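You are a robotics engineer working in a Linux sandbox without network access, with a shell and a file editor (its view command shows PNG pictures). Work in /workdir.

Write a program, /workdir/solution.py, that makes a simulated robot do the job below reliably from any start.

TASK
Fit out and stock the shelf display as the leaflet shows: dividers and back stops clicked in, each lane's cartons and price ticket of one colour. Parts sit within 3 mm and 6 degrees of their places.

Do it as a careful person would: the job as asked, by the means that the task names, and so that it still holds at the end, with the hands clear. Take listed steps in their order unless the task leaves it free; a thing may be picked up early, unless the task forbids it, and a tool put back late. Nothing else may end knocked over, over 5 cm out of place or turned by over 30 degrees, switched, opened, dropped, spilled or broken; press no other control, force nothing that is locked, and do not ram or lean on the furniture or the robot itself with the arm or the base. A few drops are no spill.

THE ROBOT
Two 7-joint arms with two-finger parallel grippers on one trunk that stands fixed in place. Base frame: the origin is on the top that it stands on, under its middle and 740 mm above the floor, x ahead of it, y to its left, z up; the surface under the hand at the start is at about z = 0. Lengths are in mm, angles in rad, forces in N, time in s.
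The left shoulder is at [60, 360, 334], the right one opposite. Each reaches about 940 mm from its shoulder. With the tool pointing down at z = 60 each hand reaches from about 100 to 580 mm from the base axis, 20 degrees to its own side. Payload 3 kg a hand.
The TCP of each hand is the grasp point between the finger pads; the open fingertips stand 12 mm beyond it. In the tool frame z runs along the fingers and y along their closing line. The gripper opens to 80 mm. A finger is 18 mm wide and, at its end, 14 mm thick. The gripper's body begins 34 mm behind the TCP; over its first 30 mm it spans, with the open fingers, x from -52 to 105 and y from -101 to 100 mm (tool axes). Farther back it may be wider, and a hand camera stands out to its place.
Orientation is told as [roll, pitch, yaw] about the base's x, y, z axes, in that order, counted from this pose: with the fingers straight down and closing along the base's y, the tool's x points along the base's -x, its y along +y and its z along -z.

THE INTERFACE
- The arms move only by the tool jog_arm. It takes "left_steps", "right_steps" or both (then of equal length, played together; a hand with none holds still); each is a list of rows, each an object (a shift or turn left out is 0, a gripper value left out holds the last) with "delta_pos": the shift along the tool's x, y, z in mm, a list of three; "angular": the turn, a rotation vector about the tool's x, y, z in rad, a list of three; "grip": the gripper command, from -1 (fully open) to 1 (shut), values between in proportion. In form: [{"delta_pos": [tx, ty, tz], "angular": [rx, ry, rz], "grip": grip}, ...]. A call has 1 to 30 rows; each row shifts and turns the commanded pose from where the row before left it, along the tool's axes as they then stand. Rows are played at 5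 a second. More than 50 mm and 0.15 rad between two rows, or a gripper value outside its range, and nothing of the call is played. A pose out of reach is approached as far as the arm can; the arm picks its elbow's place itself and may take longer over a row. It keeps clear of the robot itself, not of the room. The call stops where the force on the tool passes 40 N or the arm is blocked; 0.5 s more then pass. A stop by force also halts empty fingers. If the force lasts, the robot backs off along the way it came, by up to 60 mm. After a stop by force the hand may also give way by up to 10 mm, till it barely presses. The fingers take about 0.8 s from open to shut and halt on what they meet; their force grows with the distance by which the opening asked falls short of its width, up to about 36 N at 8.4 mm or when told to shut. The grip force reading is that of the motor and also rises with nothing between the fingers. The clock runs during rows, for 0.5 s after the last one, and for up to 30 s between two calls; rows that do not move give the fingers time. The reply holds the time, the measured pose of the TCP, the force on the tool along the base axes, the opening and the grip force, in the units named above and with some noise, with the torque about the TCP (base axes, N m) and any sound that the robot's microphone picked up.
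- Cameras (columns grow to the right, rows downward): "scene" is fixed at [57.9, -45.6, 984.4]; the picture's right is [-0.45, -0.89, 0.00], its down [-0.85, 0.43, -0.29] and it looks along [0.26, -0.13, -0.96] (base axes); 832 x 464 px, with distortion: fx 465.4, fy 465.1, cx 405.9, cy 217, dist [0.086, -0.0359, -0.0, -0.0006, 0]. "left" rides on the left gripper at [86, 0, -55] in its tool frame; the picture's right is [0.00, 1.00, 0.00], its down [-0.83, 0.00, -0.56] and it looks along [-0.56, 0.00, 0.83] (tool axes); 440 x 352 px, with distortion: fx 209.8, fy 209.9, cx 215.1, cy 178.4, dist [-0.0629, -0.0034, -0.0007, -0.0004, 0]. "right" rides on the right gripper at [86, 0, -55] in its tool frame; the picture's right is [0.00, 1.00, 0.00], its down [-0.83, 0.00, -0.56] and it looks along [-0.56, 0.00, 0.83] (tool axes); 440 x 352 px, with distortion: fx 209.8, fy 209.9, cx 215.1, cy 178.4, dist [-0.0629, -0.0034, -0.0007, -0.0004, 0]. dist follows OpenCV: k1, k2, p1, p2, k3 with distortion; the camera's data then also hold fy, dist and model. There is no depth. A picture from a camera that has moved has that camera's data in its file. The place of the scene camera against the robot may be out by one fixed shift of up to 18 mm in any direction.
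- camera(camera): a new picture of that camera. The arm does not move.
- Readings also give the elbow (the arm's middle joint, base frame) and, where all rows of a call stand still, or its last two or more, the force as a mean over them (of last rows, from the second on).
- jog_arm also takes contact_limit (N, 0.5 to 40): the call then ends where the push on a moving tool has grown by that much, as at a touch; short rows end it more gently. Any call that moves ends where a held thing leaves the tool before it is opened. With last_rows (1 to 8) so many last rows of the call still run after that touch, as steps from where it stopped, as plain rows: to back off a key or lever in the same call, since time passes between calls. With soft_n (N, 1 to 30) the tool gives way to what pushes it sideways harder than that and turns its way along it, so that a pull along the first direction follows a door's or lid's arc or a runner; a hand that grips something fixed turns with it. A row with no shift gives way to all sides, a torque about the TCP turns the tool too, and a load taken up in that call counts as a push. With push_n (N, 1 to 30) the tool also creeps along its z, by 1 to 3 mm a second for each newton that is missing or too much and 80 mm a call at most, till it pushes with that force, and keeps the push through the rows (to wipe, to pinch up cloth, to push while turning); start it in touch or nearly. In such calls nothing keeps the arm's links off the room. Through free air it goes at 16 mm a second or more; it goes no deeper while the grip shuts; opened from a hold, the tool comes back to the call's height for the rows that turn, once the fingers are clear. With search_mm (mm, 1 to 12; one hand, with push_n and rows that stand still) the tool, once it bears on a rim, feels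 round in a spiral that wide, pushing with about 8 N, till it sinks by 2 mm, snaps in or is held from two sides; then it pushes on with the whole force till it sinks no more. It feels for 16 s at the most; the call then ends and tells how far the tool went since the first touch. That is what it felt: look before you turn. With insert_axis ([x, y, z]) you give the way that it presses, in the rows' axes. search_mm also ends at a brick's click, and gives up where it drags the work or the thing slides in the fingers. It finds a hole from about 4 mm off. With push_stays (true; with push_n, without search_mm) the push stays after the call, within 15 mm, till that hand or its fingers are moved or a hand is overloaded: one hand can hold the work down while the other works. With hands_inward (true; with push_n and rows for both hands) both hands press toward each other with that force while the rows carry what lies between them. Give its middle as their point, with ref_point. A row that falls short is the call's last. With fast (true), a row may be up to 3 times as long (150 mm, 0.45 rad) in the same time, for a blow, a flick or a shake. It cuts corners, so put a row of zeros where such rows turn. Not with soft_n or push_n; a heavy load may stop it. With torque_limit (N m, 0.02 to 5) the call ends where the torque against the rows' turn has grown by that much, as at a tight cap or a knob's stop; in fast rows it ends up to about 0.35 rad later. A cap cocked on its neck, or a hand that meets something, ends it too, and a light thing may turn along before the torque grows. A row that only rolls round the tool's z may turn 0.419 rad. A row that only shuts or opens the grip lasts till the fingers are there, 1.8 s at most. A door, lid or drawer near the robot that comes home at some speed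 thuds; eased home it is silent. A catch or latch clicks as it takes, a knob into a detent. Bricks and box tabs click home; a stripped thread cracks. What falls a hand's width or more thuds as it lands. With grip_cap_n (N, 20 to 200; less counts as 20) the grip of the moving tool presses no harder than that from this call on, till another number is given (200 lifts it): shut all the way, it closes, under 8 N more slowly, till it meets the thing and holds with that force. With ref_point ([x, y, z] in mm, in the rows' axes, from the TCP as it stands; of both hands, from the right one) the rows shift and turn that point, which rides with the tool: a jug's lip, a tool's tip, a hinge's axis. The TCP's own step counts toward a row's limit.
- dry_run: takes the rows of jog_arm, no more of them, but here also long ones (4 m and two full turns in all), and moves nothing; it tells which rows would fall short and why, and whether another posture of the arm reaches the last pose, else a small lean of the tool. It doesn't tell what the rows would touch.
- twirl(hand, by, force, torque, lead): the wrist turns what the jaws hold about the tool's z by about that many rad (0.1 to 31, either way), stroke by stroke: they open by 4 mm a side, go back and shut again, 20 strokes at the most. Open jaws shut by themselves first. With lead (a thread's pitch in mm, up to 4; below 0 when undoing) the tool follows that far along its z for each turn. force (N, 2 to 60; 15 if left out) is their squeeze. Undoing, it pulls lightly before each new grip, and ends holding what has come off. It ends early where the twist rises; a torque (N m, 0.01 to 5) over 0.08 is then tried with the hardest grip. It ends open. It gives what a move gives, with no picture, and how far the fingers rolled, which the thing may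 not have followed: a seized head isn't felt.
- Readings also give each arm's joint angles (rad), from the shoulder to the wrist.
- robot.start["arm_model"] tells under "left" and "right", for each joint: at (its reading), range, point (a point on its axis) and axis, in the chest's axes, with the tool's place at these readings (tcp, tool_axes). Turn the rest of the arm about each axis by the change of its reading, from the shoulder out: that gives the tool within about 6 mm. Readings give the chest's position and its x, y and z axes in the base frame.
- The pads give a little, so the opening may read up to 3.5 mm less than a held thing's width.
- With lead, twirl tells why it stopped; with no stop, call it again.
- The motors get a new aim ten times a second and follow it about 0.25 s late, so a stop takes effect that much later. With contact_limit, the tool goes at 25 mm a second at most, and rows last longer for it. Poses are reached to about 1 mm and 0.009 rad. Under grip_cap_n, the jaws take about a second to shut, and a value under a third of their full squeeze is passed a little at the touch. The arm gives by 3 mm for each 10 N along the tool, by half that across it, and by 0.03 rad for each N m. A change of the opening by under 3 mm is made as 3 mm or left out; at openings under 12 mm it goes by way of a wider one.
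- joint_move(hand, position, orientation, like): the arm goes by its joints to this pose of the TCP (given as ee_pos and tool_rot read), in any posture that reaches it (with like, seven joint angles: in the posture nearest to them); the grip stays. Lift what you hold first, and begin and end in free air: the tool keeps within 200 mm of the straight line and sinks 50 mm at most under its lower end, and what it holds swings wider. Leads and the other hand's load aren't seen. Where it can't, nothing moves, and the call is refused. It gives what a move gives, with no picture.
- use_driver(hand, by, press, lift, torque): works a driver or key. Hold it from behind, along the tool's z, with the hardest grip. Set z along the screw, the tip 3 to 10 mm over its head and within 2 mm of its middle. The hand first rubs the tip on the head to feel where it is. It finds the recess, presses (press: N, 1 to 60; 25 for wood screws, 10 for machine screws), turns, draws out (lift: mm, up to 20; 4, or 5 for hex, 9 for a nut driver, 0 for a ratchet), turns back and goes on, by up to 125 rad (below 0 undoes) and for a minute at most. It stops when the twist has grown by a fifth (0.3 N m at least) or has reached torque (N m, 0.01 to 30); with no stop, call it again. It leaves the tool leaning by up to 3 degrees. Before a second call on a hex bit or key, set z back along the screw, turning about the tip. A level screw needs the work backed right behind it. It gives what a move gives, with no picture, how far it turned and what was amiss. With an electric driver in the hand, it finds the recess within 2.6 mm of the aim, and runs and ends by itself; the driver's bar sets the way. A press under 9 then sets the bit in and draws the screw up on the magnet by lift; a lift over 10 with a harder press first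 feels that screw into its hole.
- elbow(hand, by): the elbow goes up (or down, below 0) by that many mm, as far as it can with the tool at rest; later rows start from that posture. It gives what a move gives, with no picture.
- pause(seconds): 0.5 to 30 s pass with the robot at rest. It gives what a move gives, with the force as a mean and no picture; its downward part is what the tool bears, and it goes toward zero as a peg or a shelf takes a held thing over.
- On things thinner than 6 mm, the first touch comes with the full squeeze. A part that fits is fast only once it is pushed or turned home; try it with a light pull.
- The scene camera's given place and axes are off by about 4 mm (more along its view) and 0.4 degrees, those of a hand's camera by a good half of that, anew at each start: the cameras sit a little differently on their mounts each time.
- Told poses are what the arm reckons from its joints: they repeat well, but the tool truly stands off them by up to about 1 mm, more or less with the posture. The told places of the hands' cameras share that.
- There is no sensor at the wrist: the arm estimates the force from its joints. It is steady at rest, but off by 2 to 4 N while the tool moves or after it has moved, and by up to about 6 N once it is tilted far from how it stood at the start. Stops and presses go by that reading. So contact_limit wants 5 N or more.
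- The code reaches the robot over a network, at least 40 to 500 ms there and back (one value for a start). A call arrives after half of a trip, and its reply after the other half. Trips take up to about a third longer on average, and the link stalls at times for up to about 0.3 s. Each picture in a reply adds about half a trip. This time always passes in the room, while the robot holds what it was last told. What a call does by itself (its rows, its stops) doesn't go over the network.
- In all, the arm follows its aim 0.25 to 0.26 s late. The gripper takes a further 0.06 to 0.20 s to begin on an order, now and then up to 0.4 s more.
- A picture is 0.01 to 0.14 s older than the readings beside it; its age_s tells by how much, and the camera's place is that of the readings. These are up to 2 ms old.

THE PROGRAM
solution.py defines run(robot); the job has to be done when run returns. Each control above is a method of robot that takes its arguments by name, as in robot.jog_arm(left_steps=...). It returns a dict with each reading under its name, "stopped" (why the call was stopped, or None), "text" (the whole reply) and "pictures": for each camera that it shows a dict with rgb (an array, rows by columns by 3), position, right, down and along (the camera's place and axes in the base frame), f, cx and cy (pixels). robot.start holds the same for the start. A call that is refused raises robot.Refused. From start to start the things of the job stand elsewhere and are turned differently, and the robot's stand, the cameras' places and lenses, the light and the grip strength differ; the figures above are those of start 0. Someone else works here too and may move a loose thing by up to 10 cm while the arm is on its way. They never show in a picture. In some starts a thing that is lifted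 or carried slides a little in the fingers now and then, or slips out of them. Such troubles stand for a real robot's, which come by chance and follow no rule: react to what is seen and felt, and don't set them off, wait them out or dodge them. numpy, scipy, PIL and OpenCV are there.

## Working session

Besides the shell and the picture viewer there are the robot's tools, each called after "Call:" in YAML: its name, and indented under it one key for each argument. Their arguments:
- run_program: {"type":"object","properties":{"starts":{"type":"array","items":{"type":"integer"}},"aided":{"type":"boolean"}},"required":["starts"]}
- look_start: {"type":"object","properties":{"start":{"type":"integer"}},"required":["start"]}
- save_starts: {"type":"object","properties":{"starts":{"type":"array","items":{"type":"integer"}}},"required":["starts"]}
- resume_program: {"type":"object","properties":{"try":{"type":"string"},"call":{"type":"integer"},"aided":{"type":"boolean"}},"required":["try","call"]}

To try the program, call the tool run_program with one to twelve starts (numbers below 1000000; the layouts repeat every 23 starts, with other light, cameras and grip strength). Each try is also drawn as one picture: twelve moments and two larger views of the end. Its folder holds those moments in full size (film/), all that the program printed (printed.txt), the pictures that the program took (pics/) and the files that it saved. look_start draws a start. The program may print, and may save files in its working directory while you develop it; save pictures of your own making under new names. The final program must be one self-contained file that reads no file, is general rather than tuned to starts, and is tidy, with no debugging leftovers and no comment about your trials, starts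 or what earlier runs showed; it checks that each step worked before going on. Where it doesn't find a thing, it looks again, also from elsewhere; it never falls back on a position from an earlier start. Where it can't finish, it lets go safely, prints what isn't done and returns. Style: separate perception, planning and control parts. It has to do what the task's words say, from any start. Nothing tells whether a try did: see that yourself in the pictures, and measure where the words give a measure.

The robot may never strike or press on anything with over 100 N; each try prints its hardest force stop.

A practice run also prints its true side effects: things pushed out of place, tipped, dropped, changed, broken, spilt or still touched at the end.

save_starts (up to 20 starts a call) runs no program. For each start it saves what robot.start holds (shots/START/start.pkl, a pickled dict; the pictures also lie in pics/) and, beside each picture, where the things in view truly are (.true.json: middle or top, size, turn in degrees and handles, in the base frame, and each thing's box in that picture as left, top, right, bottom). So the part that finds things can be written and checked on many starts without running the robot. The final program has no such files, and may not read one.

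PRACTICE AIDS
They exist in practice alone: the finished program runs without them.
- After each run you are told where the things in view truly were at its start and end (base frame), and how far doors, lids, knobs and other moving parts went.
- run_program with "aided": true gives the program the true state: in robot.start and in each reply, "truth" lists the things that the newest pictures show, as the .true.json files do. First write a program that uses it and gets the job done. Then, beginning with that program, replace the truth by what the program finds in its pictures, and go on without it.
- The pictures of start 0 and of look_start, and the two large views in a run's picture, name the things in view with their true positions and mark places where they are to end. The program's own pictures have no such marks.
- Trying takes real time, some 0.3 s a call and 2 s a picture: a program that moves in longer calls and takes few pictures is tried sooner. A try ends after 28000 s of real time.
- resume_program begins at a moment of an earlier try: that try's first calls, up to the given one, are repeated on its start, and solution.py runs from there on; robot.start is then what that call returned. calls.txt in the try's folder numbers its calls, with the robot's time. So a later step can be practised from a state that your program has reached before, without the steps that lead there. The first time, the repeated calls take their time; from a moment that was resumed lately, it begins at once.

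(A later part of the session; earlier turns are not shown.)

```bash
cd /workdir; sed -n 105,213p src/a_geometry.py; cat dev/trace.py dev/hook.py dev/build.sh; sed -n 80,100p src/b_robot.py
```

```text
def between(a, b, share):
    turn = a[:3, :3] @ rot_of(share * rotvec_of(a[:3, :3].T @ b[:3, :3]))
    return pose(a[:3, 3] + share * (b[:3, 3] - a[:3, 3]), turn)


def spaced(poses, step):
    """The poses along a chain of straight lines, at most `step` mm and 0.1 rad apart."""
    chain = [poses[0]]
    for goal in poses[1:]:
        distance, angle = apart(chain[-1], goal)
        count = max(1, int(np.ceil(max(distance / step, angle / 0.1))))
        chain += [between(chain[-1], goal, (k + 1) / count) for k in range(count)]
    return chain


def grid_of(*values):
    """All combinations of the values, one to a row."""
    return np.stack(np.meshgrid(*values, indexing="ij"), -1).reshape(-1, len(values))


CORNER_SIGNS = np.array(list(itertools.product((-1.0, 1.0), repeat=3)))


class Boxes:
    """A set of oriented boxes."""

    def __init__(self, middle=(), half=(), axes=None):
        self.middle = np.array(middle, float).reshape(-1, 3)
        self.half = np.array(half, float).reshape(-1, 3)
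        self.axes = np.tile(np.eye(3), (len(self.middle), 1, 1)) if axes is None else np.array(axes, float)

    @staticmethod
    def spanning(*spans):
        """Boxes along the axes, each given as (x0, x1, y0, y1, z0, z1)."""
        spans = np.array(spans, float).reshape(-1, 3, 2)
        return Boxes(spans.mean(2), np.abs(spans[:, :, 1] - spans[:, :, 0]) / 2)

    @staticmethod
    def joined(sets):
        sets = [Boxes()] + list(sets)
        return Boxes(*(np.concatenate([getattr(s, key) for s in sets]) for key in ("middle", "half", "axes")))

    def __len__(self):
        return len(self.middle)

    def __add__(self, other):
        return Boxes.joined([self, other])

    def __getitem__(self, which):
        return Boxes(self.middle[which], self.half[which], self.axes[which].reshape(-1, 3, 3))

    def at(self, where):
        return Boxes(apply(where, self.middle), self.half, where[:3, :3] @ self.axes)

    def grown(self, by):
        return Boxes(self.middle, self.half + by, self.axes)

    def corners(self):
        return (self.middle[:, None] + np.einsum("kij,kcj->kci", self.axes, self.half[:, None] * CORNER_SIGNS))

    def skin(self, step):
        """Points spread over the boxes' faces, and for each its outward normal times the area that it stands for."""
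        points, areas = [], []
        for middle, half, axes in zip(self.middle, self.half, self.axes):
            counts = np.ceil(2 * half / step)
            ticks = [((np.arange(n) + 0.5) * 2 / n - 1) * h for n, h in zip(counts, half)]
            for k, side in itertools.product(range(3), (-1, 1)):
                face = grid_of(*ticks[:k], [side * half[k]], *ticks[k + 1:])
                points.append(middle + face @ axes.T)
                areas.append(np.tile(side * axes[:, k] * 4 * half.prod() / half[k] / len(face), (len(face), 1)))
        return np.vstack(points), np.vstack(areas)

    def distance(self, points):
        """Signed distance of each point from each box: shape (..., boxes)."""
        points = np.asarray(points, np.float32)
        flat, offsets = points.reshape(-1, 3), np.einsum("ki,kij->jk", self.middle, self.axes).astype(np.float32)
        x, y, z = (np.abs(flat @ self.axes[:, :, k].T.astype(np.float32) - offsets[k]) - self.half[:, k].astype(np.float32)
                   for k in range(3))
        outside = np.sqrt(np.maximum(x, 0) ** 2 + np.maximum(y, 0) ** 2 + np.maximum(z, 0) ** 2)
        return (outside + np.minimum(np.maximum(np.maximum(x, y), z), 0)).reshape(points.shape[:-1] + (len(self),))

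    def gap(self, other):
        """Least gap between two sets along their separating axes; below 0 where they overlap."""
        if not len(self) or not len(other):
            return np.inf
        reach = other.distance(self.middle) - np.linalg.norm(self.half, axis=1)[:, None]
        i, j = np.nonzero(reach < 30.0)
        if not len(i):
            return reach.min()
        a, b = self.axes[i].transpose(0, 2, 1), other.axes[j].transpose(0, 2, 1)
        axes = np.concatenate([a, b, np.cross(a[:, :, None], b[:, None]).reshape(-1, 9, 3)], 1)
        length = np.linalg.norm(axes, axis=-1)
        axes = axes / np.maximum(length, 1e-6)[..., None]
        gaps = np.abs(axes @ (self.middle[i] - other.middle[j])[..., None])[..., 0]
        gaps -= (np.abs(axes @ self.axes[i]) * self.half[i][:, None]).sum(-1)
        gaps -= (np.abs(axes @ other.axes[j]) * other.half[j][:, None]).sum(-1)
        return min(np.where(length > 1e-3, gaps, -np.inf).max(1).min(), 30.0)

    def blocks(self, eye, points, slack=0.5):
        """Which of the points are hidden from the eye by a box."""
        if not len(self) or not len(points):
            return np.zeros(len(points), bool)
        start = np.einsum("ki,kij->kj", eye - self.middle, self.axes)
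        ray = np.einsum("ni,kij->nkj", points - eye, self.axes)
        ray = np.where(np.abs(ray) < 1e-9, 1e-9, ray)
        half = np.maximum(self.half - slack, 0.05)
        t0, t1 = (-half - start) / ray, (half - start) / ray
        enter, leave = np.minimum(t0, t1).max(-1), np.maximum(t0, t1).min(-1)
        return ((enter < leave) & (enter < 1) & (leave > 0)).any(1)


# ---- development tracing (not part of the final program) ----
import pickle as _pk
def _P(T): return np.array([*T[:3,3],np.degrees(yaw_of(T)),np.degrees(np.arccos(min(T[2,2],1)))]).round(1)
def _D(T): return np.array([*T[:3,3],*np.degrees(rotvec_of(T[:3,:3]))]).round(1)
_LOG=open('trace.txt','w'); _J=[None]; _STATES={}
def note(*a):
    r=_J[0].rig.robot if _J[0] else None
    print(f"{r.n:4d} {r.last['t']:6.1f}" if r else '',*a,file=_LOG,flush=True)
_KINDS={k.name:k for k in (DIVIDER,STOP,FENCE,CARTON,TICKET,HEADER)}
_TN={'divider':'divider','back stop':'stop','fence':'fence','carton':'carton','ticket':'ticket','header':'header'}
def _truth(part,where,reach=150):
    T=[t for t in (_J[0].rig.robot.truth or []) if _TN.get(part.kind.name,'base') in t['name']]
    m=apply(where,part.kind.middle)
    if not T: return ''
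    t=min(T,key=lambda t:np.linalg.norm(np.array(t['centre'])-m)); d=np.array(t['centre'])-m
    if np.linalg.norm(d)>reach: return ''
    dy=(t['yaw']-np.degrees(yaw_of(where))+90)%180-90
    return f"| true {d.round(1)} dyaw {dy:.0f} tilt {t.get('tilt')}/{np.degrees(np.arccos(min(where[2,2],1))):.0f}"
def _wrap(cls,name,after=None,before=None):
    f=getattr(cls,name)
    def g(self,*a,**k):
        m=before(self,*a,**k) if before else None
        r=f(self,*a,**k)
        if after: after(self,m,r,*a,**k)
        return r
    setattr(cls,name,g)
def _acc(a): return f"{a.hand} c{a.cost:.1f} w{a.grasp.width:.0f} o{a.opening:.1f} tip{apply(a.grasp.tool,(0,0,12)).round(0)} lean{np.degrees(np.arccos(min(1,-a.tools[-1][2,2]))):.0f} n{len(a.tools)} h{a.height:.0f} q{a.joints[0].round(1)}"
def _state():
    j=_J[0]; d=dict(j.place.__dict__)
    for key in('parts','lost'): d[key]=[(p.kind.name,p.colour,p.pose,SEATS.index(p.seat) if p.seat else None) for p in d[key]]
    for key in('boards','homes'): d[key]={b.name:T for b,T in d[key].items()}
    _STATES[j.rig.robot.n]=dict(place=d,mount=j.rig.mount); _pk.dump(_STATES,open('states.pkl','wb'))
def _carry(self,c,*a):
    _state(); TAG[0]=c.source.part.name
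    note(f"CARRY {c.source.part.name} {_P(c.source.where)} -> {_P(c.target.where)} {'seat' if c.target.seat else 'rest'} {'HANDOVER' if c.handover else ''} cost {c.cost:.1f}\n      take {_acc(c.take)}\n      leave {_acc(c.leave)}")
_wrap(Handler,'carry',before=_carry); _wrap(Handler,'drag',before=_carry); _wrap(Handler,'rake',before=_carry)
_wrap(Job,'__init__',after=lambda s,m,r,*a:_J.__setitem__(0,s))
_wrap(Job,'look_again',before=lambda s,p,*a:(_state(),note('LOOK AGAIN',p.round(),[q.name for q in s.place.lost])))
_wrap(Job,"search",before=lambda s,p:(_state(),note("SEARCH",[q.name for q in s.place.lost])))
_wrap(Watch,"update",before=lambda s,v,p:(_state(),note("  UPDATE",len(v),p.round())))
_wrap(Job,'survey',after=lambda s,m,r:note('SURVEYED',s.place.lanes,len(s.place.parts),_P(s.place.base)))
_wrap(Watch,'locate',before=lambda s,p,*a,**k:p.pose,after=lambda s,m,r,p,v,doubt,*a,**k:(doubt!=4.0 or r.is_gone()) and p in s.place.parts and not _QUIET[0] and note(f"  locate{doubt:.0f}{'F' if k.get('free') else ''} {p.name} {_P(m)[:2]} {_D(inverse(m)@r.pose)} m{r.match:.2f} n{r.seen} t{r.tint:.1f} v{len(v)}",_truth(p,r.pose)))
_QUIET=[0]
def _rev(s,m,r,p,v,*a):
    _QUIET[0]=0
    if p in s.place.parts and (len(v)==1 or r.match<.5 or differ(p.kind,p.pose,r.pose,1.5,.04)): note(f"  review {p.name}{'*'*bool(p.seat)} {_P(p.pose)[:2]} {_D(inverse(p.pose)@r.pose)} m{r.match:.2f} n{r.seen} t{r.tint:.1f} v{len(v)}",_truth(p,r.pose))
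_wrap(Watch,'review',before=lambda *a:_QUIET.__setitem__(0,1),after=_rev)
_wrap(Watch,'_find_board',after=lambda s,m,r,b,*a:note('  FIND',b.name,None if r is None else _P(r),_LAST[0]))
_wrap(Watch,'locate_board',before=lambda s,b,*a:s.place.boards[b],after=lambda s,m,r,b,*a:note('  '+b.name,None if r is None else _D(inverse(m)@r),_LAST[0]))
_wrap(Watch,'locate_held',after=lambda s,m,r,p,h,v,*a:note('  held',_D(r@inverse(h)),_LAST[1:],_truth(p,v.tool@r)))
_wrap(Watch,'locate_offered',after=lambda s,m,r,p,w,*a:note('  offered',_D(inverse(w)@r),_LAST[0],_truth(p,r)))
_wrap(Watch,'update',before=lambda s,*a:{p:(p.pose,p.seat,p in s.place.lost) for p in s.place.parts+s.place.lost},after=lambda s,m,r,*a:[note('  CHANGED',p.name,_P(p.pose),'lost' if p in s.place.lost else 'unseated' if o[1] and not p.seat else '',_truth(p,p.pose)) for p,o in m.items() if (p in s.place.lost)!=o[2] or p.seat is not o[1] or differ(p.kind,p.pose,o[0],3,.1)])
_wrap(Watch,'surprises',after=lambda s,m,r,*a:r and note('  SURPRISE',np.round(r).tolist()))
_wrap(Handler,'leave',before=lambda s,st,a:s.arms.hold.tries and note('  RELEAVE',_P(st.where),_acc(a)))
_wrap(Setback,'__init__',after=lambda s,m,r,*a:(note('SETBACK',a[0]),_SB.append(a[0])))
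_fit=fit; _LAST=['','']
def fit(*a,**k):
    r=_fit(*a,**k); _LAST[:]=[f'm{r.match:.2f} n{r.seen}',*_LAST[1:][-3:],round(float(r.match),2)]; return r
_GOAL=[None]
_wrap(Handler,'_insert',before=lambda s,t,st:_GOAL.__setitem__(0,(t[-1],st)),after=lambda s,m,r,*a:_GOAL.__setitem__(0,None))
def _jog(s,m,r,h,*a,**k):
    st=(s.reply['stopped'] or '').replace('stopped in ','').replace('the force on the tool changed by as much as was asked; the commanded pose now lies on the row\'s line, as far along as the tool got','touch')
    extra=[x for x in s.reply['text'].split('chest axes')[-1].split('\n')[1:] if x.startswith('heard')]
    if _GOAL[0]:
        g,station=_GOAL[0]; e=station.where[:3,:3].T@(s.tool(h)[:3,3]-g[:3,3])
        if e[2]<station.rim+3 or st: note('   ins',e.round(1),s.force(h),{x:y for x,y in k.items() if x in('push_n','search_mm')} or '',st,extra or '')
    elif st or extra: note('   jog',s.tool(h)[:3,3],s.force(h),st,extra or '')
_wrap(Rig,'jog',after=_jog)
_wrap(Rig,'set_fingers',after=lambda s,m,r,h,o,**k:(o==0 or s.reply['stopped']) and note('  shut',s.opening(h),s.reply[h+'_gripper_force'],s.force(h),s.reply['stopped'] or ''))
_print=print
def print(*a,**k):
    if 'file' in k: return _print(*a,**k)
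    if str(a[0]).startswith('Not done'): _LEFT.append(a[0])
    if not isinstance(a[0],Setback): note('PRINT',*a)
_LEFT=[]; _SB=[]
class _Cap(Exception): pass
def _att(s,*a):
    if len(_SB)>_CAP[0]: raise _Cap()
_CAP=[30]
_wrap(Job,'attempt',before=_att)
def restore(job,state):
    d=dict(state['place'])
    for key in('parts','lost'): d[key]=[Part(_KINDS[k],c,T,None if s is None else SEATS[s]) for k,c,T,s in d[key]]
    for key in('boards','homes'): d[key]={b:d[key][b.name] for b in (BASE,RACK,TRAY)}
    job.place.__dict__.update(d); job.rig.mount=state['mount']


import pickle as _pk, time as _tm, traceback as _tb
np.set_printoptions(precision=1,suppress=True,linewidth=170)
class _Rec:
    def __init__(s,r):
        s._r=r; s.start=r.start; s.Refused=r.Refused; s.last=r.start; s.shots=[]; s.n=0; s.log=[]; s.truth=r.start.get('truth')
        if not all(h in (r.start.get('pictures') or {}) for h in HANDS):
            s.start=s.last=dict(r.pause(seconds=0.5)); s.start['pictures']={h:r.camera(camera=h)['pictures'][h] for h in HANDS}; s.n=3
        for h in HANDS: s._keep(h,s.start)
    def _keep(s,c,r):
        d=dict(r['pictures'][c]); d['rgb']=cv2.imencode('.png',d['rgb'])[1]; d.update(cam=c,truth=r.get('truth'),call=s.n,tag=TAG[0],read={k:v for k,v in s.last.items() if k not in('pictures','truth')}); s.shots.append(d)
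    def __getattr__(s,k):
        f=getattr(s._r,k)
        def g(**a):
            try: r=f(**a)
            except s.Refused as e: print('refused',s.n,k,str(e)[:200],np.round(a.get('like',0),2)); raise
            s.n+=1
            if k=='camera': s._keep(a['camera'],r); s.truth=r.get('truth')
            elif k!='dry_run': s.last=r; s.log.append((s.n,k,a,{k:v for k,v in r.items() if k not in('pictures','truth')}))
            return r
        return g
TAG=['']
_run=run
def run(robot):
    rec=_Rec(robot); t0=_tm.time(); c0=_tm.process_time()
    try: _run(rec)
    except _Cap: _print('CAPPED')
    except Exception: _print(_tb.format_exc()[-700:])
    finally:
        _pk.dump(rec.shots,open('shots.pkl','wb')); _pk.dump(rec.log,open('log.pkl','wb')); _print('real %.0f cpu %.0f sim %.0f calls %d setbacks %d open %d mem %d'%(_tm.time()-t0,_tm.process_time()-c0,rec.last['t'],rec.n,len(_SB),len(_LEFT),__import__('resource').getrusage(0).ru_maxrss//1024))
#!/bin/bash
# build.sh [extra.py ...]  -> development build with tracing
cd /workdir; cat src/*.py dev/trace.py "$@" dev/hook.py > solution.py; python3 -m py_compile solution.py && echo built
    return pose(*link_frames(hand, joints)[HAND_LINK])


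def sphere_places(hand, joints, load=None):
    """Middles of the arm's spheres, followed by those of the load (given in the tool's frame)."""
    frames = link_frames(hand, joints)
    local = [SPHERES[SPHERE_LINK == link, :3] * MIRROR[hand] for link in range(len(frames))]
    if load is not None:
        local[HAND_LINK] = np.vstack([local[HAND_LINK], load[:, :3]])
    return np.concatenate([origin[..., None, :] + points @ np.swapaxes(axes, -1, -2)
                           for (origin, axes), points in zip(frames, local)], -2)


def postures(hand, tool, count=72, margin=0.06):
    """All postures that reach the tool pose, sampled along the last joint."""
    sign = JOINT_SIGN[hand]
    q7 = np.linspace(JOINT_LOW[6] + margin + 1e-6, JOINT_HIGH[6] - margin - 1e-6, count) * sign[6]
    r6 = tool[:3, :3] @ rot_z(-q7)
    wrist = tool[:3, 3] - SHOULDER[hand] - r6 @ WRIST_TO_TCP
    upper, fore = np.linalg.norm(UPPER_ARM), np.linalg.norm(FOREARM)
    cosine = ((wrist ** 2).sum(1) - upper ** 2 - fore ** 2) / (2 * upper * fore)
```

```bash
cd /workdir; cat > /tmp/e1.py <<'EOF'
exec(open('dev/sub.py').read())
sub('c_edges.py', '''    def at_height(self, pixels, z):
        """The points at height z that the pixels show."""
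        pixels = np.asarray(pixels, float)
        flat = cv2.undistortPointsIter(((pixels - self.centre) / self.focal).reshape(-1, 1, 2), np.eye(3), self.lens,
                                       None, None, (cv2.TERM_CRITERIA_COUNT, 20, 0)).reshape(pixels.shape)
        rays = np.concatenate([flat, np.ones(flat.shape[:-1] + (1,))], -1) @ self.camera[:3, :3].T
        return''', '''    def rays(self, pixels):
        pixels = np.asarray(pixels, float)
        flat = cv2.undistortPointsIter(((pixels - self.centre) / self.focal).reshape(-1, 1, 2), np.eye(3), self.lens,
                                       None, None, (cv2.TERM_CRITERIA_COUNT, 20, 0)).reshape(pixels.shape)
        return unit(np.concatenate([flat, np.ones(flat.shape[:-1] + (1,))], -1)) @ self.camera[:3, :3].T

    def at_height(self, pixels, z):
        """The points at height z that the pixels show."""
        rays = self.rays(pixels)
        return''',
'''        shapes = list(finger_boxes(self.opening).grown(0.7).at(self.tool).corners())
        circle = rot_z(np.arange(12) * np.pi / 6)[:, :, 0]
        for hand in HANDS:
            beyond = SPHERE_LINK < (HAND_LINK - 1 if hand == self.hand else HAND_LINK + 1)
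            for middle, radius in zip(sphere_places(hand, self.joints[hand])[beyond], SPHERES[beyond, 3]):
                across = np.linalg.svd((middle - self.eye)[None])[2][[1, 2, 0]]
                shapes.append(middle + 1.1 * radius * circle @ across)
        self.depth[:] = np.inf
        for distance, shape in sorted(((np.linalg.norm(s.mean(0) - self.eye), s) for s in shapes), key=lambda e: -e[0]):
            if ((shape - self.eye) @ self.camera[:3, 2]).min() > 5:
                self.paint(self.depth, shape, distance)
''', '''        rays = self.rays(np.indices(self.depth.shape)[::-1, 2::4, 2::4].transpose(1, 2, 0))
        spheres = np.vstack([np.column_stack([sphere_places(hand, self.joints[hand]), 1.1 * SPHERES[:, 3]])
                             [(SPHERE_LINK < HAND_LINK - 1) | (hand != self.hand)] for hand in HANDS])
        depth = free_sight(self.eye, rays[..., None, :], spheres[:, :3], spheres[:, 3]).astype(np.float32)
        self.depth = cv2.resize(depth, self.depth.shape[::-1], interpolation=cv2.INTER_NEAREST)
        for outline in finger_boxes(self.opening).grown(0.7).at(self.tool).corners():
            self.paint(self.depth, outline, np.linalg.norm(outline.mean(0) - self.eye))
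''',
'''def sampled(image''', '''def free_sight(eye, rays, middles, radii):
    """How far rays of unit length get before they pass through one of the spheres."""
    along = (rays * (middles - eye)).sum(-1)
    return np.where((along > 0) & (((middles - eye) ** 2).sum(-1) - along ** 2 < radii ** 2), along, np.inf).min(-1)


def sampled(image''')
sub('e_workplace.py', '''        boxes, solid = part.kind.boxes.at(where), self.solid([part])
        return boxes.gap(solid) > -4.5 and boxes.gap(solid + self.things([part])) < 4.5
''', '''        boxes, solid = part.kind.boxes.at(where), self.solid([part])
        return boxes.gap(solid) > -4.5 and boxes.at(pose(-6.5 * Z)).gap(solid + self.things([part])) < -2
''')
sub('k_handler.py', '''            if height() > rim + 8 or (has''', '''            self.arms.check_hold()
            if height() > rim + 8 or (has''')
sub('f_motion.py', '''    def rated_postures(self''', '''    def viewing_postures(self, camera, mount):
        """Postures that give the hand's camera a pose without the arm itself standing in its view, and their costs."""
        joints, cost = self.rated_postures([camera @ inverse(mount)], margin=15)
        arm = (0 < SPHERE_LINK) & (SPHERE_LINK < HAND_LINK - 1)
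        sight = free_sight(camera[:3, 3], camera[:3, 2], sphere_places(self.hand, joints)[:, arm], SPHERES[arm, 3] + 10)
        good = (cost < 4) & np.isinf(sight)
        return joints[good], cost[good]

    def rated_postures(self''')
sub('i_arms.py', '''            joints, cost = space.rated_postures([camera @ inverse(self.rig.mount[hand])], margin=15)
            if len(joints) and cost[0] < 4:''', '''            joints, cost = space.viewing_postures(camera, self.rig.mount[hand])
            if len(joints):''')
EOF
python3 /tmp/e1.py; cat > /tmp/t1.py <<'EOF'
exec(open('dev/load.py').read())
R=Run((39,35)); ims=[]
for c in R.calls(596,625)[:6]:
    t=time.time(); v=R.view(c); print(c,round(time.time()-t,3))
    im=v.rgb.copy(); m=~np.isinf(v.depth); im[m]=(im[m]*0.6+np.array([100,0,0])).astype(np.uint8); ims.append(im)
    arm=(0 < SPHERE_LINK) & (SPHERE_LINK < HAND_LINK - 1)
    print(free_sight(v.eye,v.camera[:3,2],sphere_places(v.hand,v.joints[v.hand])[arm],SPHERES[arm,3]+10))
save(ims,3)
EOF
python3 /tmp/t1.py; dev/tx.sh 39 31 675 712 | cut -c1-200 | head -50
```

```text
598 0.054
inf
600 0.035
inf
608 0.033
99.7111963191436
615 0.034
inf
619 0.035
inf
621 0.033
inf
 676 1348.2 PRINT refused 676 joint_move it found no way there; nothing moved [0 0.5 1.5 2.4 -1.3 0.4 1.1]
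 677 1349.6 PRINT refused 677 joint_move it found no way there; nothing moved [0 0.5 1.5 2.4 -1.3 0.4 1.1]
 678 1350.7 PRINT refused 678 joint_move it found no way there; nothing moved [0 0.5 1.5 2.4 -1.3 0.4 1.1]
 680 1353.0 locate5 orange carton [80.1 -202.6] [-0.2 -0 0 0 0 -0.5] m0.62 n98 t1.0 v1 | true [-0.1 -0.2 0.] dyaw 0 tilt 0/0
 680 1353.0 locate5 orange carton [80.1 -202.6] [-0.2 -0 0 0 0 -0.5] m0.62 n98 t1.0 v1 | true [-0.1 -0.2 0.] dyaw 0 tilt 0/0
 682 1359.7 locate3 orange carton [80.1 -202.8] [-0.6 -0 0 0 0 -0.] m0.61 n143 t0.8 v1 | true [-0.3 0.4 0.] dyaw 0 tilt 0/0
 682 1359.7 locate3 orange carton [80.1 -202.8] [-0.4 -0 0 0 0 -0.] m0.61 n241 t0.8 v2 | true [-0.2 0.2 0.] dyaw 0 tilt 0/0
 687 1366.2 shut 33.3 19.5 [0.2 0.4 2.7] 
 690 1372.7 SETBACK the left arm finds no free way
 690 1372.7 RELEAVE [445 -27 0 45 0.] left c1.1 w34 o48.0 tip[0 0 62.] lean30 n2 h140 q[0.6 0.2 -0 2.1 0.6 1 -2.1]
 690 1372.7 SETBACK the left arm finds no free way
 690 1372.7 RELEAVE [445 -27 0 45 0.] left c1.1 w34 o48.0 tip[0 0 62.] lean30 n2 h140 q[0.6 0.2 -0 2.1 0.6 1 -2.1]
 690 1372.7 SETBACK the left arm finds no free way
 690 1372.7 RELEAVE [445 -27 0 45 0.] left c1.1 w34 o48.0 tip[0 0 62.] lean30 n2 h140 q[0.6 0.2 -0 2.1 0.6 1 -2.1]
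 690 1372.7 SETBACK the left arm finds no free way
 690 1372.7 RELEAVE [160 -192 0 0 0.] left c1.2 w34 o48.0 tip[0 0 62.] lean30 n2 h140 q[0.5 0.3 0.7 2 0.3 1.1 -2.]
 690 1372.7 SETBACK the left arm finds no free way
 690 1372.7 RELEAVE [160 -192 0 0 0.] left c1.2 w34 o48.0 tip[0 0 62.] lean30 n2 h140 q[0.5 0.3 0.7 2 0.3 1.1 -2.]
 690 1372.7 SETBACK the left arm finds no free way
 690 1372.7 RELEAVE [160 -192 0 0 0.] left c1.2 w34 o48.0 tip[0 0 62.] lean30 n2 h140 q[0.5 0.3 0.7 2 0.3 1.1 -2.]
 690 1372.7 SETBACK the left arm finds no free way
 690 1372.7 RELEAVE [475.7 -27 12.5 -0 30.] left c0.4 w34 o48.0 tip[0 0 62.] lean0 n2 h140 q[0.9 0.1 -0.1 2.2 0 0.9 -2.4]
 690 1372.7 SETBACK the left arm finds no free way
 690 1372.7 RELEAVE [475.7 -27 12.5 -0 30.] left c0.4 w34 o48.0 tip[0 0 62.] lean0 n2 h140 q[0.9 0.1 -0.1 2.2 0 0.9 -2.4]
 690 1372.7 SETBACK the left arm finds no free way
 690 1372.7 RELEAVE [475.7 -27 12.5 -0 30.] left c0.4 w34 o48.0 tip[0 0 62.] lean0 n2 h140 q[0.9 0.1 -0.1 2.2 0 0.9 -2.4]
 690 1372.7 SETBACK the left arm finds no free way
 693 1392.8 SETBACK the orange carton had to be let go
 695 1398.0 LOOK AGAIN [83 -202 126.] ['orange carton']
 704 1412.7 SETBACK the right arm finds no free way
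 710 1424.3 UPDATE 3 [83 -202 126.]
 710 1424.3 base [0.2 -0.3 0.2 0 0 -0.3] m0.67 n1755
 710 1424.3 rack [0.5 0.1 -0.2 0 0 -0.] m0.56 n175
 710 1424.3 tray [-0.1 -1 0.1 0 0 0.] m0.44 n207
 710 1424.3 review blue carton* [309.1 -146.5] [4 0.2 7.6 5.9 -0.9 1.] m0.59 n204 t0.9 v3 | true [2.5 2.1 -7.3] dyaw -1 tilt 0/6
 710 1424.3 CHANGED blue carton [309.6 -150.4 14.6 -85.3 5.9] unseated | true [2.5 2.1 -7.3] dyaw -1 tilt 0/6
 710 1424.3 CHANGED orange carton [81.8 -200.3 0 -80.4 0.] | true [0.2 -0.7 0.] dyaw -1 tilt 0/0
 710 1424.3 LOOK AGAIN [353 -210 0.] []
```

View /tmp/v.png

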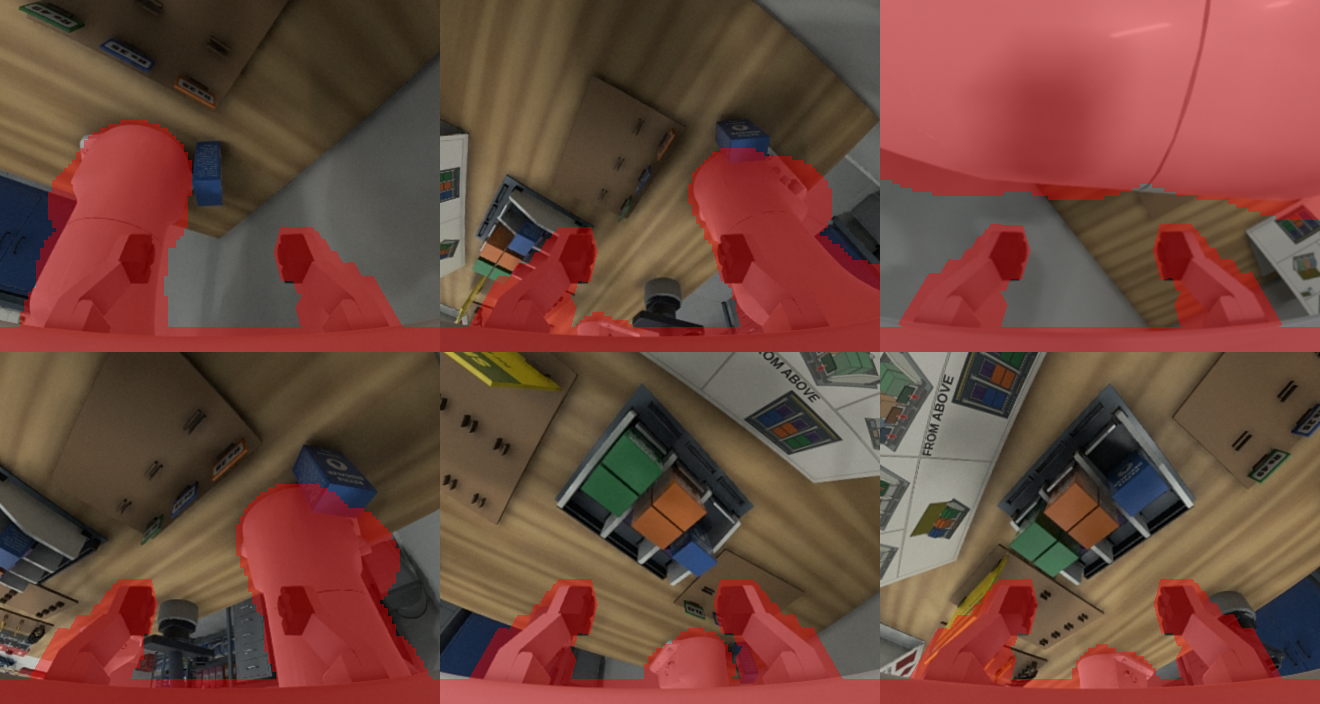

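```bash
cd /workdir; cat > /tmp/t2.py <<'EOF'
exec(open('dev/load.py').read())
R=Run((39,31)); W=R.place(690)
L={n:r for n,k,a,r in log((39,31))}
r=L[690]; q=np.array(r['left_joint angles']); qo=np.array(r['right_joint angles'])
part=min([p for p in W.parts if p.kind is CARTON],key=lambda p:np.linalg.norm(p.middle()[:2]-(80,-202)))
held=inverse(toolof(L[687],'left'))@part.pose
W=W.without([part]); load=spheres_round(CARTON.boxes.at(held))
for goal in ([0.6,0.2,0,2.1,0.6,1,-2.1],[0.5,0.3,0.7,2,0.3,1.1,-2.],[0.9,0.1,-0.1,2.2,0,0.9,-2.4]):
    goal=np.array(goal); ends=np.array([q,goal])
    sp=Space('left',W.room(140)+W.things(fine=False),qo,load)
    lowest=(sphere_places('left',ends,load)[...,2]-sp.radius)[:,sp.link>=2].min()
    sp=Space('left',W.room(np.clip(lowest-15,0,140))+W.things(fine=False),qo,load)
    print(lowest,sp.clearance(ends),tool_pose('left',q)[:3,3])
    for m in (25,12,6):
        t=time.time(); w=sp.way(*ends,np.random.default_rng(0),m); print(m,None if w is None else len(w),round(time.time()-t,1))
EOF
python3 /tmp/t2.py
```

```text
148.67320693698582 [14.82 15.  ] [  82.37 -195.57  242.56]
25 None 0.8
12 2 0.0
6 2 0.0
161.00748077701502 [14.82 23.67] [  82.37 -195.57  242.56]
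25 None 0.7
12 2 0.0
6 2 0.0
146.22348070762436 [14.82 15.  ] [  82.37 -195.57  242.56]
25 3 0.6
12 2 0.1
6 2 0.0
```

```bash
cd /workdir; cat > /tmp/e2.py <<'EOF'
exec(open('dev/sub.py').read())
sub('i_arms.py', '''        way = self.space(hand, np.clip(lowest - 15, 0, TALLEST_PART)).way(*ends, self.rng)
''', '''        space = self.space(hand, np.clip(lowest - 15, 0, TALLEST_PART))
        way = space.way(*ends, self.rng, margin=25.0) or space.way(*ends, self.rng, margin=11.0)
''')
sub('f_motion.py','def way(self, start, goal, rng, margin=25.0):','def way(self, start, goal, rng, margin):')
EOF
python3 /tmp/e2.py; cat dev/ev.sh; (dev/ev.sh > /tmp/ev_new.txt 2>&1 &) ; ls /tmp/ev* ; n=$(grep -n "CARRY header" runs/039_start41/trace.txt | head -1 | cut -d: -f1); tail -n +$n runs/039_start41/trace.txt | cut -c1-190 | head -120
```

```text
#!/bin/bash
cd /workdir; export OMP_NUM_THREADS=1
python3 dev/evalcases.py 0 "$@" & (sleep 1; python3 dev/evalcases.py 1 "$@"); wait
python3 - <<'E'
import pickle
o={**pickle.load(open('/tmp/ev0.pkl','rb')),**pickle.load(open('/tmp/ev1.pkl','rb'))}
for n in sorted(o,key=lambda n:[int(x) for x in n.split('_')]): print(o[n]['line'].replace('back stop','stop'))
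E
/tmp/ev.txt
/tmp/ev0.pkl
/tmp/ev1.pkl
/tmp/ev2.pkl
/tmp/ev_all.txt
/tmp/ev_new.txt
/tmp/evold.pkl
/tmp/evp0.txt
/tmp/evp1.txt
 748 1683.5 CARRY header [453.9 171.8   8.  -96.6   0. ] -> [155.4 -72.8   7.   89.6   0. ] seat  cost 1.9
      take left c0.4 w4 o18.0 tip[  0.   0. 106.] lean0 n2 h140 q[ 0.3 -0.3  0.2  2.5  0.1  0.9 -1.3]
      leave left c1.4 w4 o18.0 tip[  0.   0. 106.] lean0 n2 h140 q[ 1.3 -0.3  0.1  2.5  0.   0.9 -3.4]
 754 1704.2   locate5 header [453.9 171.8] [1.1 0.9 0.  0.  0.  0.2] m0.83 n82 t1.0 v1 | true [-0.7 -1.6  0.5] dyaw 0 tilt 0/0
 754 1704.2   locate5 header [453.9 171.8] [1.1 0.9 0.  0.  0.  0.2] m0.83 n82 t1.0 v1 | true [-0.7 -1.6  0.5] dyaw 0 tilt 0/0
 756 1711.2   locate3 header [454.7 170.6] [0.2 0.1 0.  0.  0.  0.1] m0.78 n81 t1.0 v1 | true [-0.8 -1.4  0.5] dyaw 0 tilt 0/0
 756 1711.2   locate3 header [454.7 170.6] [0.6 0.  0.  0.  0.  0. ] m0.81 n163 t1.0 v2 | true [-0.7 -1.   0.5] dyaw 0 tilt 0/0
 761 1719.5   shut 4.0 29.1 [-0.1 -1.4  1.5] 
 768 1733.3   held [ 0.   0.2  0.1  0.  -0.1 -0.1] [0.73, 0.64, 0.47, 0.74] | true [ 0.3  0.9 -0.4] dyaw -0 tilt 0/0
 768 1733.3   base [-0.1 -0.4 -0.2  0.   0.  -0.1] m0.53 n1110
 770 1741.2   held [ 0.  -0.   0.1 -0.   0.   0. ] [0.78, 0.69, 0.46, 0.76] | true [ 0.9  0.7 -0. ] dyaw -0 tilt 0/0
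 770 1741.2   base [-0.4  0.4 -0.4  0.   0.  -0. ] m0.56 n1129
 773 1746.6    ins [ 0.1  0.1 22.5] [-0.2  0.   1.4]   
 774 1749.2    ins [-0.7 -0.3 13.4] [ 0.7 -1.3  1.2]  row 8 (left hand): touch 
 775 1752.1    ins [-1.7 -0.5 10.8] [-0.1 -3.   7.6] {'push_n': 8}  
 776 1753.2    ins [-0.2  0.3 11.2] [ 1.2 -3.5  6.7]   
 777 1756.1    ins [-0.3 -0.2 10. ] [ 0.5 -2.8  9.4] {'push_n': 10}  
 778 1757.3    ins [-0.3  0.2 10. ] [ 1.1 -3.4  9. ]   
 778 1757.3 SETBACK the header did not go home
 780 1763.2   RELEAVE [155.4 -73.1   7.   89.4   0. ] left c1.4 w4 o18.0 tip[  0.  -0. 106.] lean0 n2 h140 q[ 1.2 -0.3  0.1  2.5  0.   0.9 -3.4]
 782 1764.4   held [-0.2  0.   3.2  0.  -4.4 -0. ] [0.81, 0.74, 0.6, 0.79] | true [0.6 2.2 4.3] dyaw -1 tilt 6/5
 782 1764.4   base [ 0.3 -0.4 -0.2  0.   0.   0. ] m0.53 n1134
 782 1764.4 SETBACK the header needs another way down
 782 1764.4   RELEAVE [155.8 -72.9   7.  -90.6   0. ] left c0.9 w4 o18.0 tip[ -1.  -0. 109.] lean5 n2 h140 q[ 0.8 -0.3  0.5  2.4  0.1  1.  -0.3]
 786 1773.8   held [ 0.   0.   0.  -0.   0.   0.1] [0.81, 0.72, 0.51, 0.8] | true [-0.1 -3.7  3.6] dyaw -0 tilt 2/0
 786 1773.8   base [-0.6 -0.2 -0.3  0.   0.   0. ] m0.53 n1367
 788 1781.8   held [-0.  0. -0.  0.  0. -0.] [0.79, 0.73, 0.57, 0.79] | true [-0.1 -3.4  3.7] dyaw -0 tilt 2/0
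 788 1781.8   base [-0.7 -0.1 -0.2  0.   0.   0.1] m0.53 n1161
 791 1787.1    ins [-0.2  0.6 22.5] [ 0.1 -0.2  2.6]   
 792 1790.4    ins [ 1.  -0.2  6.7] [-0.1  0.2  1.8]  row 12 (left hand): touch 
 793 1807.8    ins [3.4 0.1 5.6] [0.1 4.2 9.9] {'push_n': 8, 'search_mm': 3}  
 794 1824.9    ins [4.2 2.1 5.1] [-2.3  5.2 10.6] {'push_n': 10, 'search_mm': 3}  
 794 1824.9 SETBACK the header did not go home
 796 1830.9   RELEAVE [156.1 -74.3   7.  -90.5   0. ] left c0.9 w4 o18.0 tip[ -1.  -0. 109.] lean4 n2 h140 q[ 0.8 -0.3  0.5  2.4  0.1  1.  -0.3]
 798 1832.1   held [ 0.  -0.   0.1 -0.  -0.1  0. ] [0.79, 0.72, 0.58, 0.8] | true [-0.4 -6.8  5.8] dyaw 0 tilt 6/0
 798 1832.1   base [ 0.8 -0.  -0.2  0.   0.  -0. ] m0.53 n1348
 800 1840.5   held [ 0.   0.1  0.1  0.  -0.  -0.1] [0.83, 0.78, 0.59, 0.82] | true [-0.1 -6.9  5.6] dyaw 0 tilt 6/0
 800 1840.5   base [-0.7  0.  -0.2  0.   0.   0. ] m0.53 n1160
 803 1846.0    ins [ 0.6  0.3 22.4] [ 0.6 -1.1  1.7]   
 804 1849.4    ins [-0.  -0.2  4.6] [-0.4 -0.2  3.9]  row 12 (left hand): touch 
 805 1866.8    ins [-1.9  2.7  3.7] [-1.4  0.3  4.9] {'push_n': 8, 'search_mm': 3}  
 806 1883.9    ins [-2.5  3.9  2.8] [-3.2  2.7 11. ] {'push_n': 10, 'search_mm': 3}  
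 806 1883.9 SETBACK the header did not go home
 808 1889.8   RELEAVE [453.9 171.8   8.  -96.6   0. ] left c0.3 w4 o18.0 tip[ -1.  -0. 109.] lean5 n2 h140 q[ 0.2 -0.3  0.3  2.5 -0.   1.  -1.2]
 811 1893.8   held [ 0.  -0.1  0.1 -0.  -0.1  0.1] [0.79, 0.71, 0.54, 0.79] | true [-1.1 -6.6  7.8] dyaw -0 tilt 6/0
 811 1893.8   rack [0. 0. 0. 0. 0. 0.] m0.79 n56
 813 1901.5   held [-0.  -0.  -0.  -0.  -0.1  0. ] [0.85, 0.69, 0.54, 0.87] | true [-0.9 -6.5  8.2] dyaw -0 tilt 6/0
 813 1901.5   rack [0. 0. 0. 0. 0. 0.] m0.87 n56
 816 1905.8    ins [ 0.3 -0.1  9.6] [ 0.  -0.6  1.9]   
 817 1908.0    ins [0.7 0.2 2.2] [ 0.1 -0.2  3.5]  row 7 (left hand): touch 
 818 1915.3    ins [ 6.9  1.4 -7.2] [ 0.4 -0.5  3. ] {'push_n': 8, 'search_mm': 3} row 10 (left hand): it sank and bears again, or is held from two sides; the commanded pose is now the measu
 819 1917.0    ins [ 3.5  0.8 -5.2] [ 0.  -2.1  3.4]  row 3 (left hand): touch 
 823 1921.5   review header [453.9 171.8] [-0.   1.   0.   0.   0.   0.4] m0.79 n74 t0.8 v1 | true [-1.  -6.6  0.5] dyaw 0 tilt 0/0
 825 1927.7 CARRY header [453.9 171.8   8.  -96.6   0. ] -> [156.1 -74.2   7.   89.5   0. ] seat  cost 2.3
      take right c0.8 w4 o18.0 tip[  0.   0. 106.] lean15 n2 h140 q[-0.2  0.7  1.3  1.9 -0.8  0.9 -3.2]
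      leave right c1.2 w4 o18.0 tip[  0.   0. 106.] lean15 n2 h140 q[ 1.3 -0.6  0.   2.7 -0.1  1.3 -0.2]
 833 1943.2   locate5 header [453.9 171.8] [ 0.  -0.5  0.   0.   0.   0.6] m0.89 n82 t1.0 v1 | true [ 0.6 -6.8  0.5] dyaw -0 tilt 0/0
 833 1943.2   locate5 header [453.9 171.8] [ 0.  -0.5  0.   0.   0.   0.6] m0.89 n82 t1.0 v1 | true [ 0.6 -6.8  0.5] dyaw -0 tilt 0/0
 835 1950.3   locate3 header [453.4 171.8] [-0.   0.4  0.   0.   0.   0.1] m0.74 n75 t0.9 v1 | true [ 0.1 -6.7  0.5] dyaw -0 tilt 0/0
 835 1950.3   locate3 header [453.4 171.8] [ 0.   0.3  0.   0.   0.  -0. ] m0.79 n157 t0.9 v2 | true [ 0.3 -6.7  0.5] dyaw -0 tilt 0/0
 840 1958.3   shut 4.0 28.9 [-0.7  0.9  2.6] 
 850 1977.4   held [ 0.   0.1  0.   0.  -0.   0. ] [0.86, 0.83, 0.69, 0.85] | true [0.7 4.6 0.4] dyaw 0 tilt 1/0
 850 1977.4   base [ 1.8  0.6 -0.1  0.   0.   0.2] m0.62 n1323
 852 1985.5   held [ 0.  0.  0.  0. -0. -0.] [0.83, 0.77, 0.62, 0.82] | true [ 0.4  4.9 -0.2] dyaw -1 tilt 0/0
 852 1985.5   base [-0.4  0.3 -0.6  0.   0.  -0.1] m0.62 n1195
 855 1991.1    ins [-0.  -0.2 22.2] [ 0.2  0.4 -0.1]   
 856 1994.0    ins [ 0.6 -0.3  9.8] [0.5 0.9 0.4]  row 9 (right hand): touch 
 857 1996.9    ins [ 0.6 -0.6  9.8] [-1.4 -2.9 10.1] {'push_n': 8}  
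 858 1998.0    ins [ 0.7 -0.4  9.8] [-2.   0.1  8.6]   
 859 2000.9    ins [ 0.7 -0.2  9.8] [-2.2  0.5  8.7] {'push_n': 10}  
 860 2002.1    ins [ 0.7 -0.4  9.8] [-1.2  0.7  8.5]   
 860 2002.1 SETBACK the header did not go home
 862 2007.9   RELEAVE [155.2 -73.    7.   89.6   0. ] right c1.2 w4 o18.0 tip[  0.  -0. 107.] lean15 n2 h140 q[ 1.3 -0.6  0.   2.7 -0.1  1.3 -0.2]
 864 2009.1   held [ 0.   0.   0.1 -0.  -0.1  0.1] [0.83, 0.83, 0.69, 0.84] | true [ 0.6 11.3  1.1] dyaw -1 tilt 6/0
 864 2009.1   base [ 0.6 -0.  -0.4  0.   0.   0.1] m0.62 n1329
 866 2017.1   held [ 0.   0.   0.1 -0.  -0.   0. ] [0.86, 0.8, 0.7, 0.83] | true [ 0.8 11.6  0.9] dyaw 0 tilt 6/0
 866 2017.1   base [-0.8  0.1 -0.7  0.   0.  -0.1] m0.62 n1211
 869 2022.5    ins [-0.4 -0.1 23.2] [-1.4  1.2 -0.4]   
 870 2025.1    ins [-0.6  0.1  9.8] [-1.  -0.5  1.8]  row 8 (right hand): touch 
 871 2028.1    ins [-0.5 -0.   9.8] [-1.4 -1.9  4.9] {'push_n': 8}  
 872 2029.2    ins [ 0.2 -0.3  9.7] [-2.  -1.4  4. ]   
 873 2032.1    ins [ 0.3 -0.4  9.7] [-2.3 -3.8 10.3] {'push_n': 10}  
 874 2033.3    ins [ 0.3 -0.5  9.7] [-2.3 -3.8 10.3]   
 878 2037.8   review header* [155.2 -73.2] [-0.   0.4  0.   0.   0.   0.1] m0.82 n71 t0.8 v1 | true [ 1.2 12.2 10.5] dyaw 0 tilt 6/0
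 880 2043.8 LOOK AGAIN [241. -74.   0.] []
 887 2058.7   UPDATE 3 [241. -74.   0.]
 887 2058.7   base [ 0.2  0.  -0.   0.   0.   0. ] m0.61 n3210
 887 2058.7   rack [0. 0. 0. 0. 0. 0.] m0.61 n3210
 887 2058.7   tray [0. 0. 0. 0. 0. 0.] m0.61 n3210
 887 2058.7   review back stop* [ 206.7 -139.4] [-0.1 -0.9  0.   0.   0.  -0.7] m0.47 n268 t0.9 v3 
 887 2058.7   review header* [155.2 -73. ] [14.9 -2.7  1.1  0.  -1.9 -1. ] m0.42 n438 t0.9 v3 | true [-1.9 -0.7  9.5] dyaw 1 tilt 6/2
```

```bash
cd /workdir; cat dev/head.py | head -40; python3 dev/head.py 2>&1 | tail -62 | cut -c1-220
```

```text
import glob,re,numpy as np
def arr(s): return np.array([float(x) for x in re.findall(r'-?\d+\.?\d*',s)])
for f in sorted(glob.glob('runs/*/trace.txt')):
    L=open(f).read().split('\n')
    for i,l in enumerate(L):
        if 'CARRY header [' in l and 'seat' in l:
            a,b=[arr(x) for x in re.findall(r'\[([^\]]*)\]',l)]; ua,ub=[np.array([np.cos(np.radians(t[3])),np.sin(np.radians(t[3]))]) for t in (a,b)]
            row=[f[5:-10].replace('start',''),L[i+1].split()[1][0],re.search(r'lean\d+',L[i+1])[0][4:]]; ins=[]
            for m in L[i+3:i+40]:
                if 'CARRY' in m or 'SETBACK' in m or 'LOOK' in m: break
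                t=re.search(r'true \[([^\]]*)\]',m)
                if t and ('v2' in m or 'held' in m): row.append(f"{arr(t[1])[:2]@(ua if 'v2' in m else ub):5.1f}")
                if ' ins ' in m and ('touch' in m or 'push' in m): ins.append(arr(re.search(r'\[([^\]]*)\]',m)[1])[2])
            print(*row,np.round(ins,0)); break
021_0 l 0  -1.0  -0.7 []
021_1 l 0  -0.7  -0.0 [20.  0.]
021_2 l 0  -0.7  -0.7 [20.  0.]
021_5 l 0  -0.1  -0.8 [20. -0.]
022_0 l 0  -0.7  -1.0  -0.4 []
022_1 l 0   0.3  -0.9 []
022_2 l 0   0.7   0.1   0.7 [20. 19. 19.]
022_3 l 0   0.3   0.6 []
022_4 l 0   0.4   2.2 []
022_7 l 0   0.2   0.6  -0.0 [20. 19. -2.]
025_11 r 0   0.6   0.5  -0.1 [0.]
025_12 l 0  -0.2   0.0  -0.5 [18.  5.  0.]
025_15 l 0  -0.1  -0.3  -1.1 [-0.]
025_17 l 0   1.2   0.7   1.0 [-0.]
025_18 l 0  -0.1  -0.7  -1.1 [-0.]
025_20 r 15  -0.5  -0.3  -0.7 [0.]
025_22 l 0   0.8   1.0   1.7 [0.]
025_6 l 0  -0.4   0.6  -0.1 [19. -1.]
025_7 l 0   0.5   0.7   0.2 [0.]
025_8 l 0   0.1   0.4   1.0 [1.]
025_9 l 0  -0.4  -0.0  -0.1 [0.]
028_0 l 0  -0.3  -0.5  -0.9 [-0.]
028_1 l 0   0.4  -0.7   0.1 [0.]
028_10 l 0   0.2   0.2   0.8 [18.  0.]
028_13 l 0   0.3  -0.2  -0.2 [0.]
028_14 l 0  -0.3   0.8   0.2 [18.  1.]
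028_16 l 0  -0.6  -1.2  -1.5 [0.]
028_2 l 0   0.0   0.6   1.2 [18. 18. 17.]
028_3 l 0   0.0  -0.4   0.6 [20.  0.]
028_4 l 0   0.5   1.4   1.0 [19. 10. 10.]
028_5 l 0  -0.2   0.2   0.1 [-0.]
031_2 l 0   0.3  -0.4  -0.4 [0.]
032_14 l 0  -0.6  -0.3  -0.2 [20. -0.]
032_15 l 0   0.1  -0.6  -0.6 [-0.]
032_16 l 0  -0.1  -0.6  -1.3 [0.]
032_19 l 0  -0.5  -1.4  -1.2 [-0.]
032_20 r 0   0.3   0.1   0.5 [-1.]
032_21 r 0  -0.1   0.6   0.1 [0.]
032_7 l 0   1.0   1.1   0.7 [0.]
032_8 l 0   0.7   1.2   1.6 [19. -0.]
038_23 l 0  -0.2  -1.2  -0.8 [0.]
038_24 l 0  -0.0  -0.1  -0.7 [0.]
038_25 l 0   0.1  -0.1  -0.5 [-0.]
038_26 l 0   0.1 []
038_29 l 0   0.2   1.2   1.0 [0.]
038_32 l 0  -0.5   0.1   0.1 [-0.]
038_34 r 0   0.2  -0.7  -0.3 [0.]
038_36 l 0   0.4  -0.9  -0.6 [0.]
038_40 l 0   0.7   0.3   0.3 [19.  0.]
038_45 l 0   0.6   0.1  -0.2 [-1.]
039_27 l 0  -0.0   0.5  -0.1 [-0.]
039_28 l 0   0.3  -0.7  -1.5 [20. -0.]
039_30 l 0   0.0  -0.2  -0.0 [20.  0.]
039_31 l 0   0.0   1.0   1.4 [20. -1.]
039_33 l 0   0.4   0.0  -0.1 [0.]
039_35 l 0  -0.6   0.0  -0.3 [0.]
039_37 l 0  -0.6  -0.8  -0.2 [-0.]
039_38 l 0  -0.5  -0.3  -0.4 [-0.]
039_39 l 0   0.3  -0.1  -0.0 [0.]
039_41 l 0   1.1   0.9   0.7 [13. 11. 10.]
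```

```bash
cd /workdir; cat > /tmp/t3.py <<'EOF'
import glob,re,pickle,numpy as np
np.set_printoptions(precision=2,suppress=True,linewidth=170)
def arr(s): return np.array([float(x) for x in re.findall(r'-?\d+\.?\d*',s)])
for f in sorted(glob.glob('runs/0[23]*/trace.txt')):
    L=open(f).read().split('\n')
    for i,l in enumerate(L):
        if 'CARRY header [' in l and 'seat' in l:
            try: log={n:r for n,k,a,r in pickle.load(open(f.replace('trace.txt','log.pkl'),'rb'))}
            except Exception: break
            b=arr(re.findall(r'\[([^\]]*)\]',l)[1]); u=np.array([np.cos(np.radians(b[3])),np.sin(np.radians(b[3])),0]); w=np.cross((0,0,1),u); hand=L[i+1].split()[1]
            row=[]; t0=None
            for m in L[i+3:i+40]:
                if 'CARRY' in m or 'SETBACK' in m or 'LOOK' in m: break
                if ' ins ' in m:
                    n=int(m.split()[0]); e=arr(re.search(r'\[([^\]]*)\]',m)[1]); t=np.array(log[n][hand+'_torque'])@w; t0=t if t0 is None else t0
                    row.append(f"({e[0]:.1f},{e[1]:.1f},{e[2]:.0f})t{t-t0:+.2f}")
            if len(row)>2 or '039' in f: print(f[5:-10].replace('start',''),*row[1:])
            break
EOF
python3 /tmp/t3.py
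```

```text
021_1 (0.3,0.5,20)t-0.20 (-0.3,2.9,0)t-0.07
021_2 (0.4,0.6,20)t-0.07 (-0.3,2.0,0)t+0.17
021_5 (-0.7,-0.1,20)t-0.32 (-0.7,2.7,-0)t+0.30
022_2 (0.7,0.5,20)t+0.06 (-3.0,-0.4,19)t+0.11 (-3.5,2.2,19)t+0.51
022_7 (0.2,-0.1,20)t-0.02 (-2.1,-2.4,19)t+0.15 (-5.0,-3.6,-2)t+0.27
025_12 (0.6,0.3,18)t-0.02 (0.4,0.3,5)t-0.30 (0.2,0.1,0)t-0.25
025_6 (0.2,-0.3,19)t-0.37 (0.5,1.0,-1)t-0.26
028_10 (-0.5,0.4,18)t+0.00 (-0.2,-0.1,0)t+0.23
028_14 (-1.3,-0.2,18)t+0.23 (-0.7,-0.7,1)t+0.50
028_2 (-0.7,0.6,18)t+0.14 (-1.3,0.7,18)t+0.11 (-1.6,1.0,17)t-0.17
028_3 (0.3,0.4,20)t-0.07 (-1.5,-0.9,0)t+0.06
028_4 (0.8,-0.5,19)t-0.22 (-4.0,-0.8,10)t-0.02 (-3.8,-1.4,10)t+0.07
032_14 (-0.1,-0.5,20)t-0.04 (-0.2,1.4,-0)t-0.23 (-0.2,0.4,0)t+0.00
032_8 (0.5,-0.2,19)t+0.01 (-0.7,1.5,-0)t+0.14 (-0.3,0.7,0)t+0.42
038_40 (0.2,-0.7,19)t+0.06 (-0.4,-0.4,0)t+0.00 (-0.2,-0.4,0)t-0.17
039_27 (-0.2,-0.7,-0)t-0.26
039_28 (-0.4,-0.5,20)t+0.04 (-0.6,-2.0,-0)t+0.19 (0.3,-0.2,0)t+0.20
039_30 (0.7,0.3,20)t+0.14 (0.2,-0.1,0)t+0.08 (0.1,0.2,0)t-0.19
039_31 (0.8,-0.7,20)t+0.13 (-0.1,4.1,-1)t-0.04 (-0.1,1.5,-1)t+0.03
039_33 (-0.0,0.2,0)t-0.06
039_35 (-0.5,0.7,0)t+0.29
039_37 (0.2,0.2,-0)t-0.03
039_38 (0.2,0.4,-0)t+0.01
039_39 (-0.3,0.2,0)t+0.29
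039_41 (-0.7,-0.3,13)t-0.02 (-1.7,-0.5,11)t-0.47 (-0.2,0.3,11)t-0.45 (-0.3,-0.2,10)t-0.31 (-0.3,0.2,10)t-0.29
```

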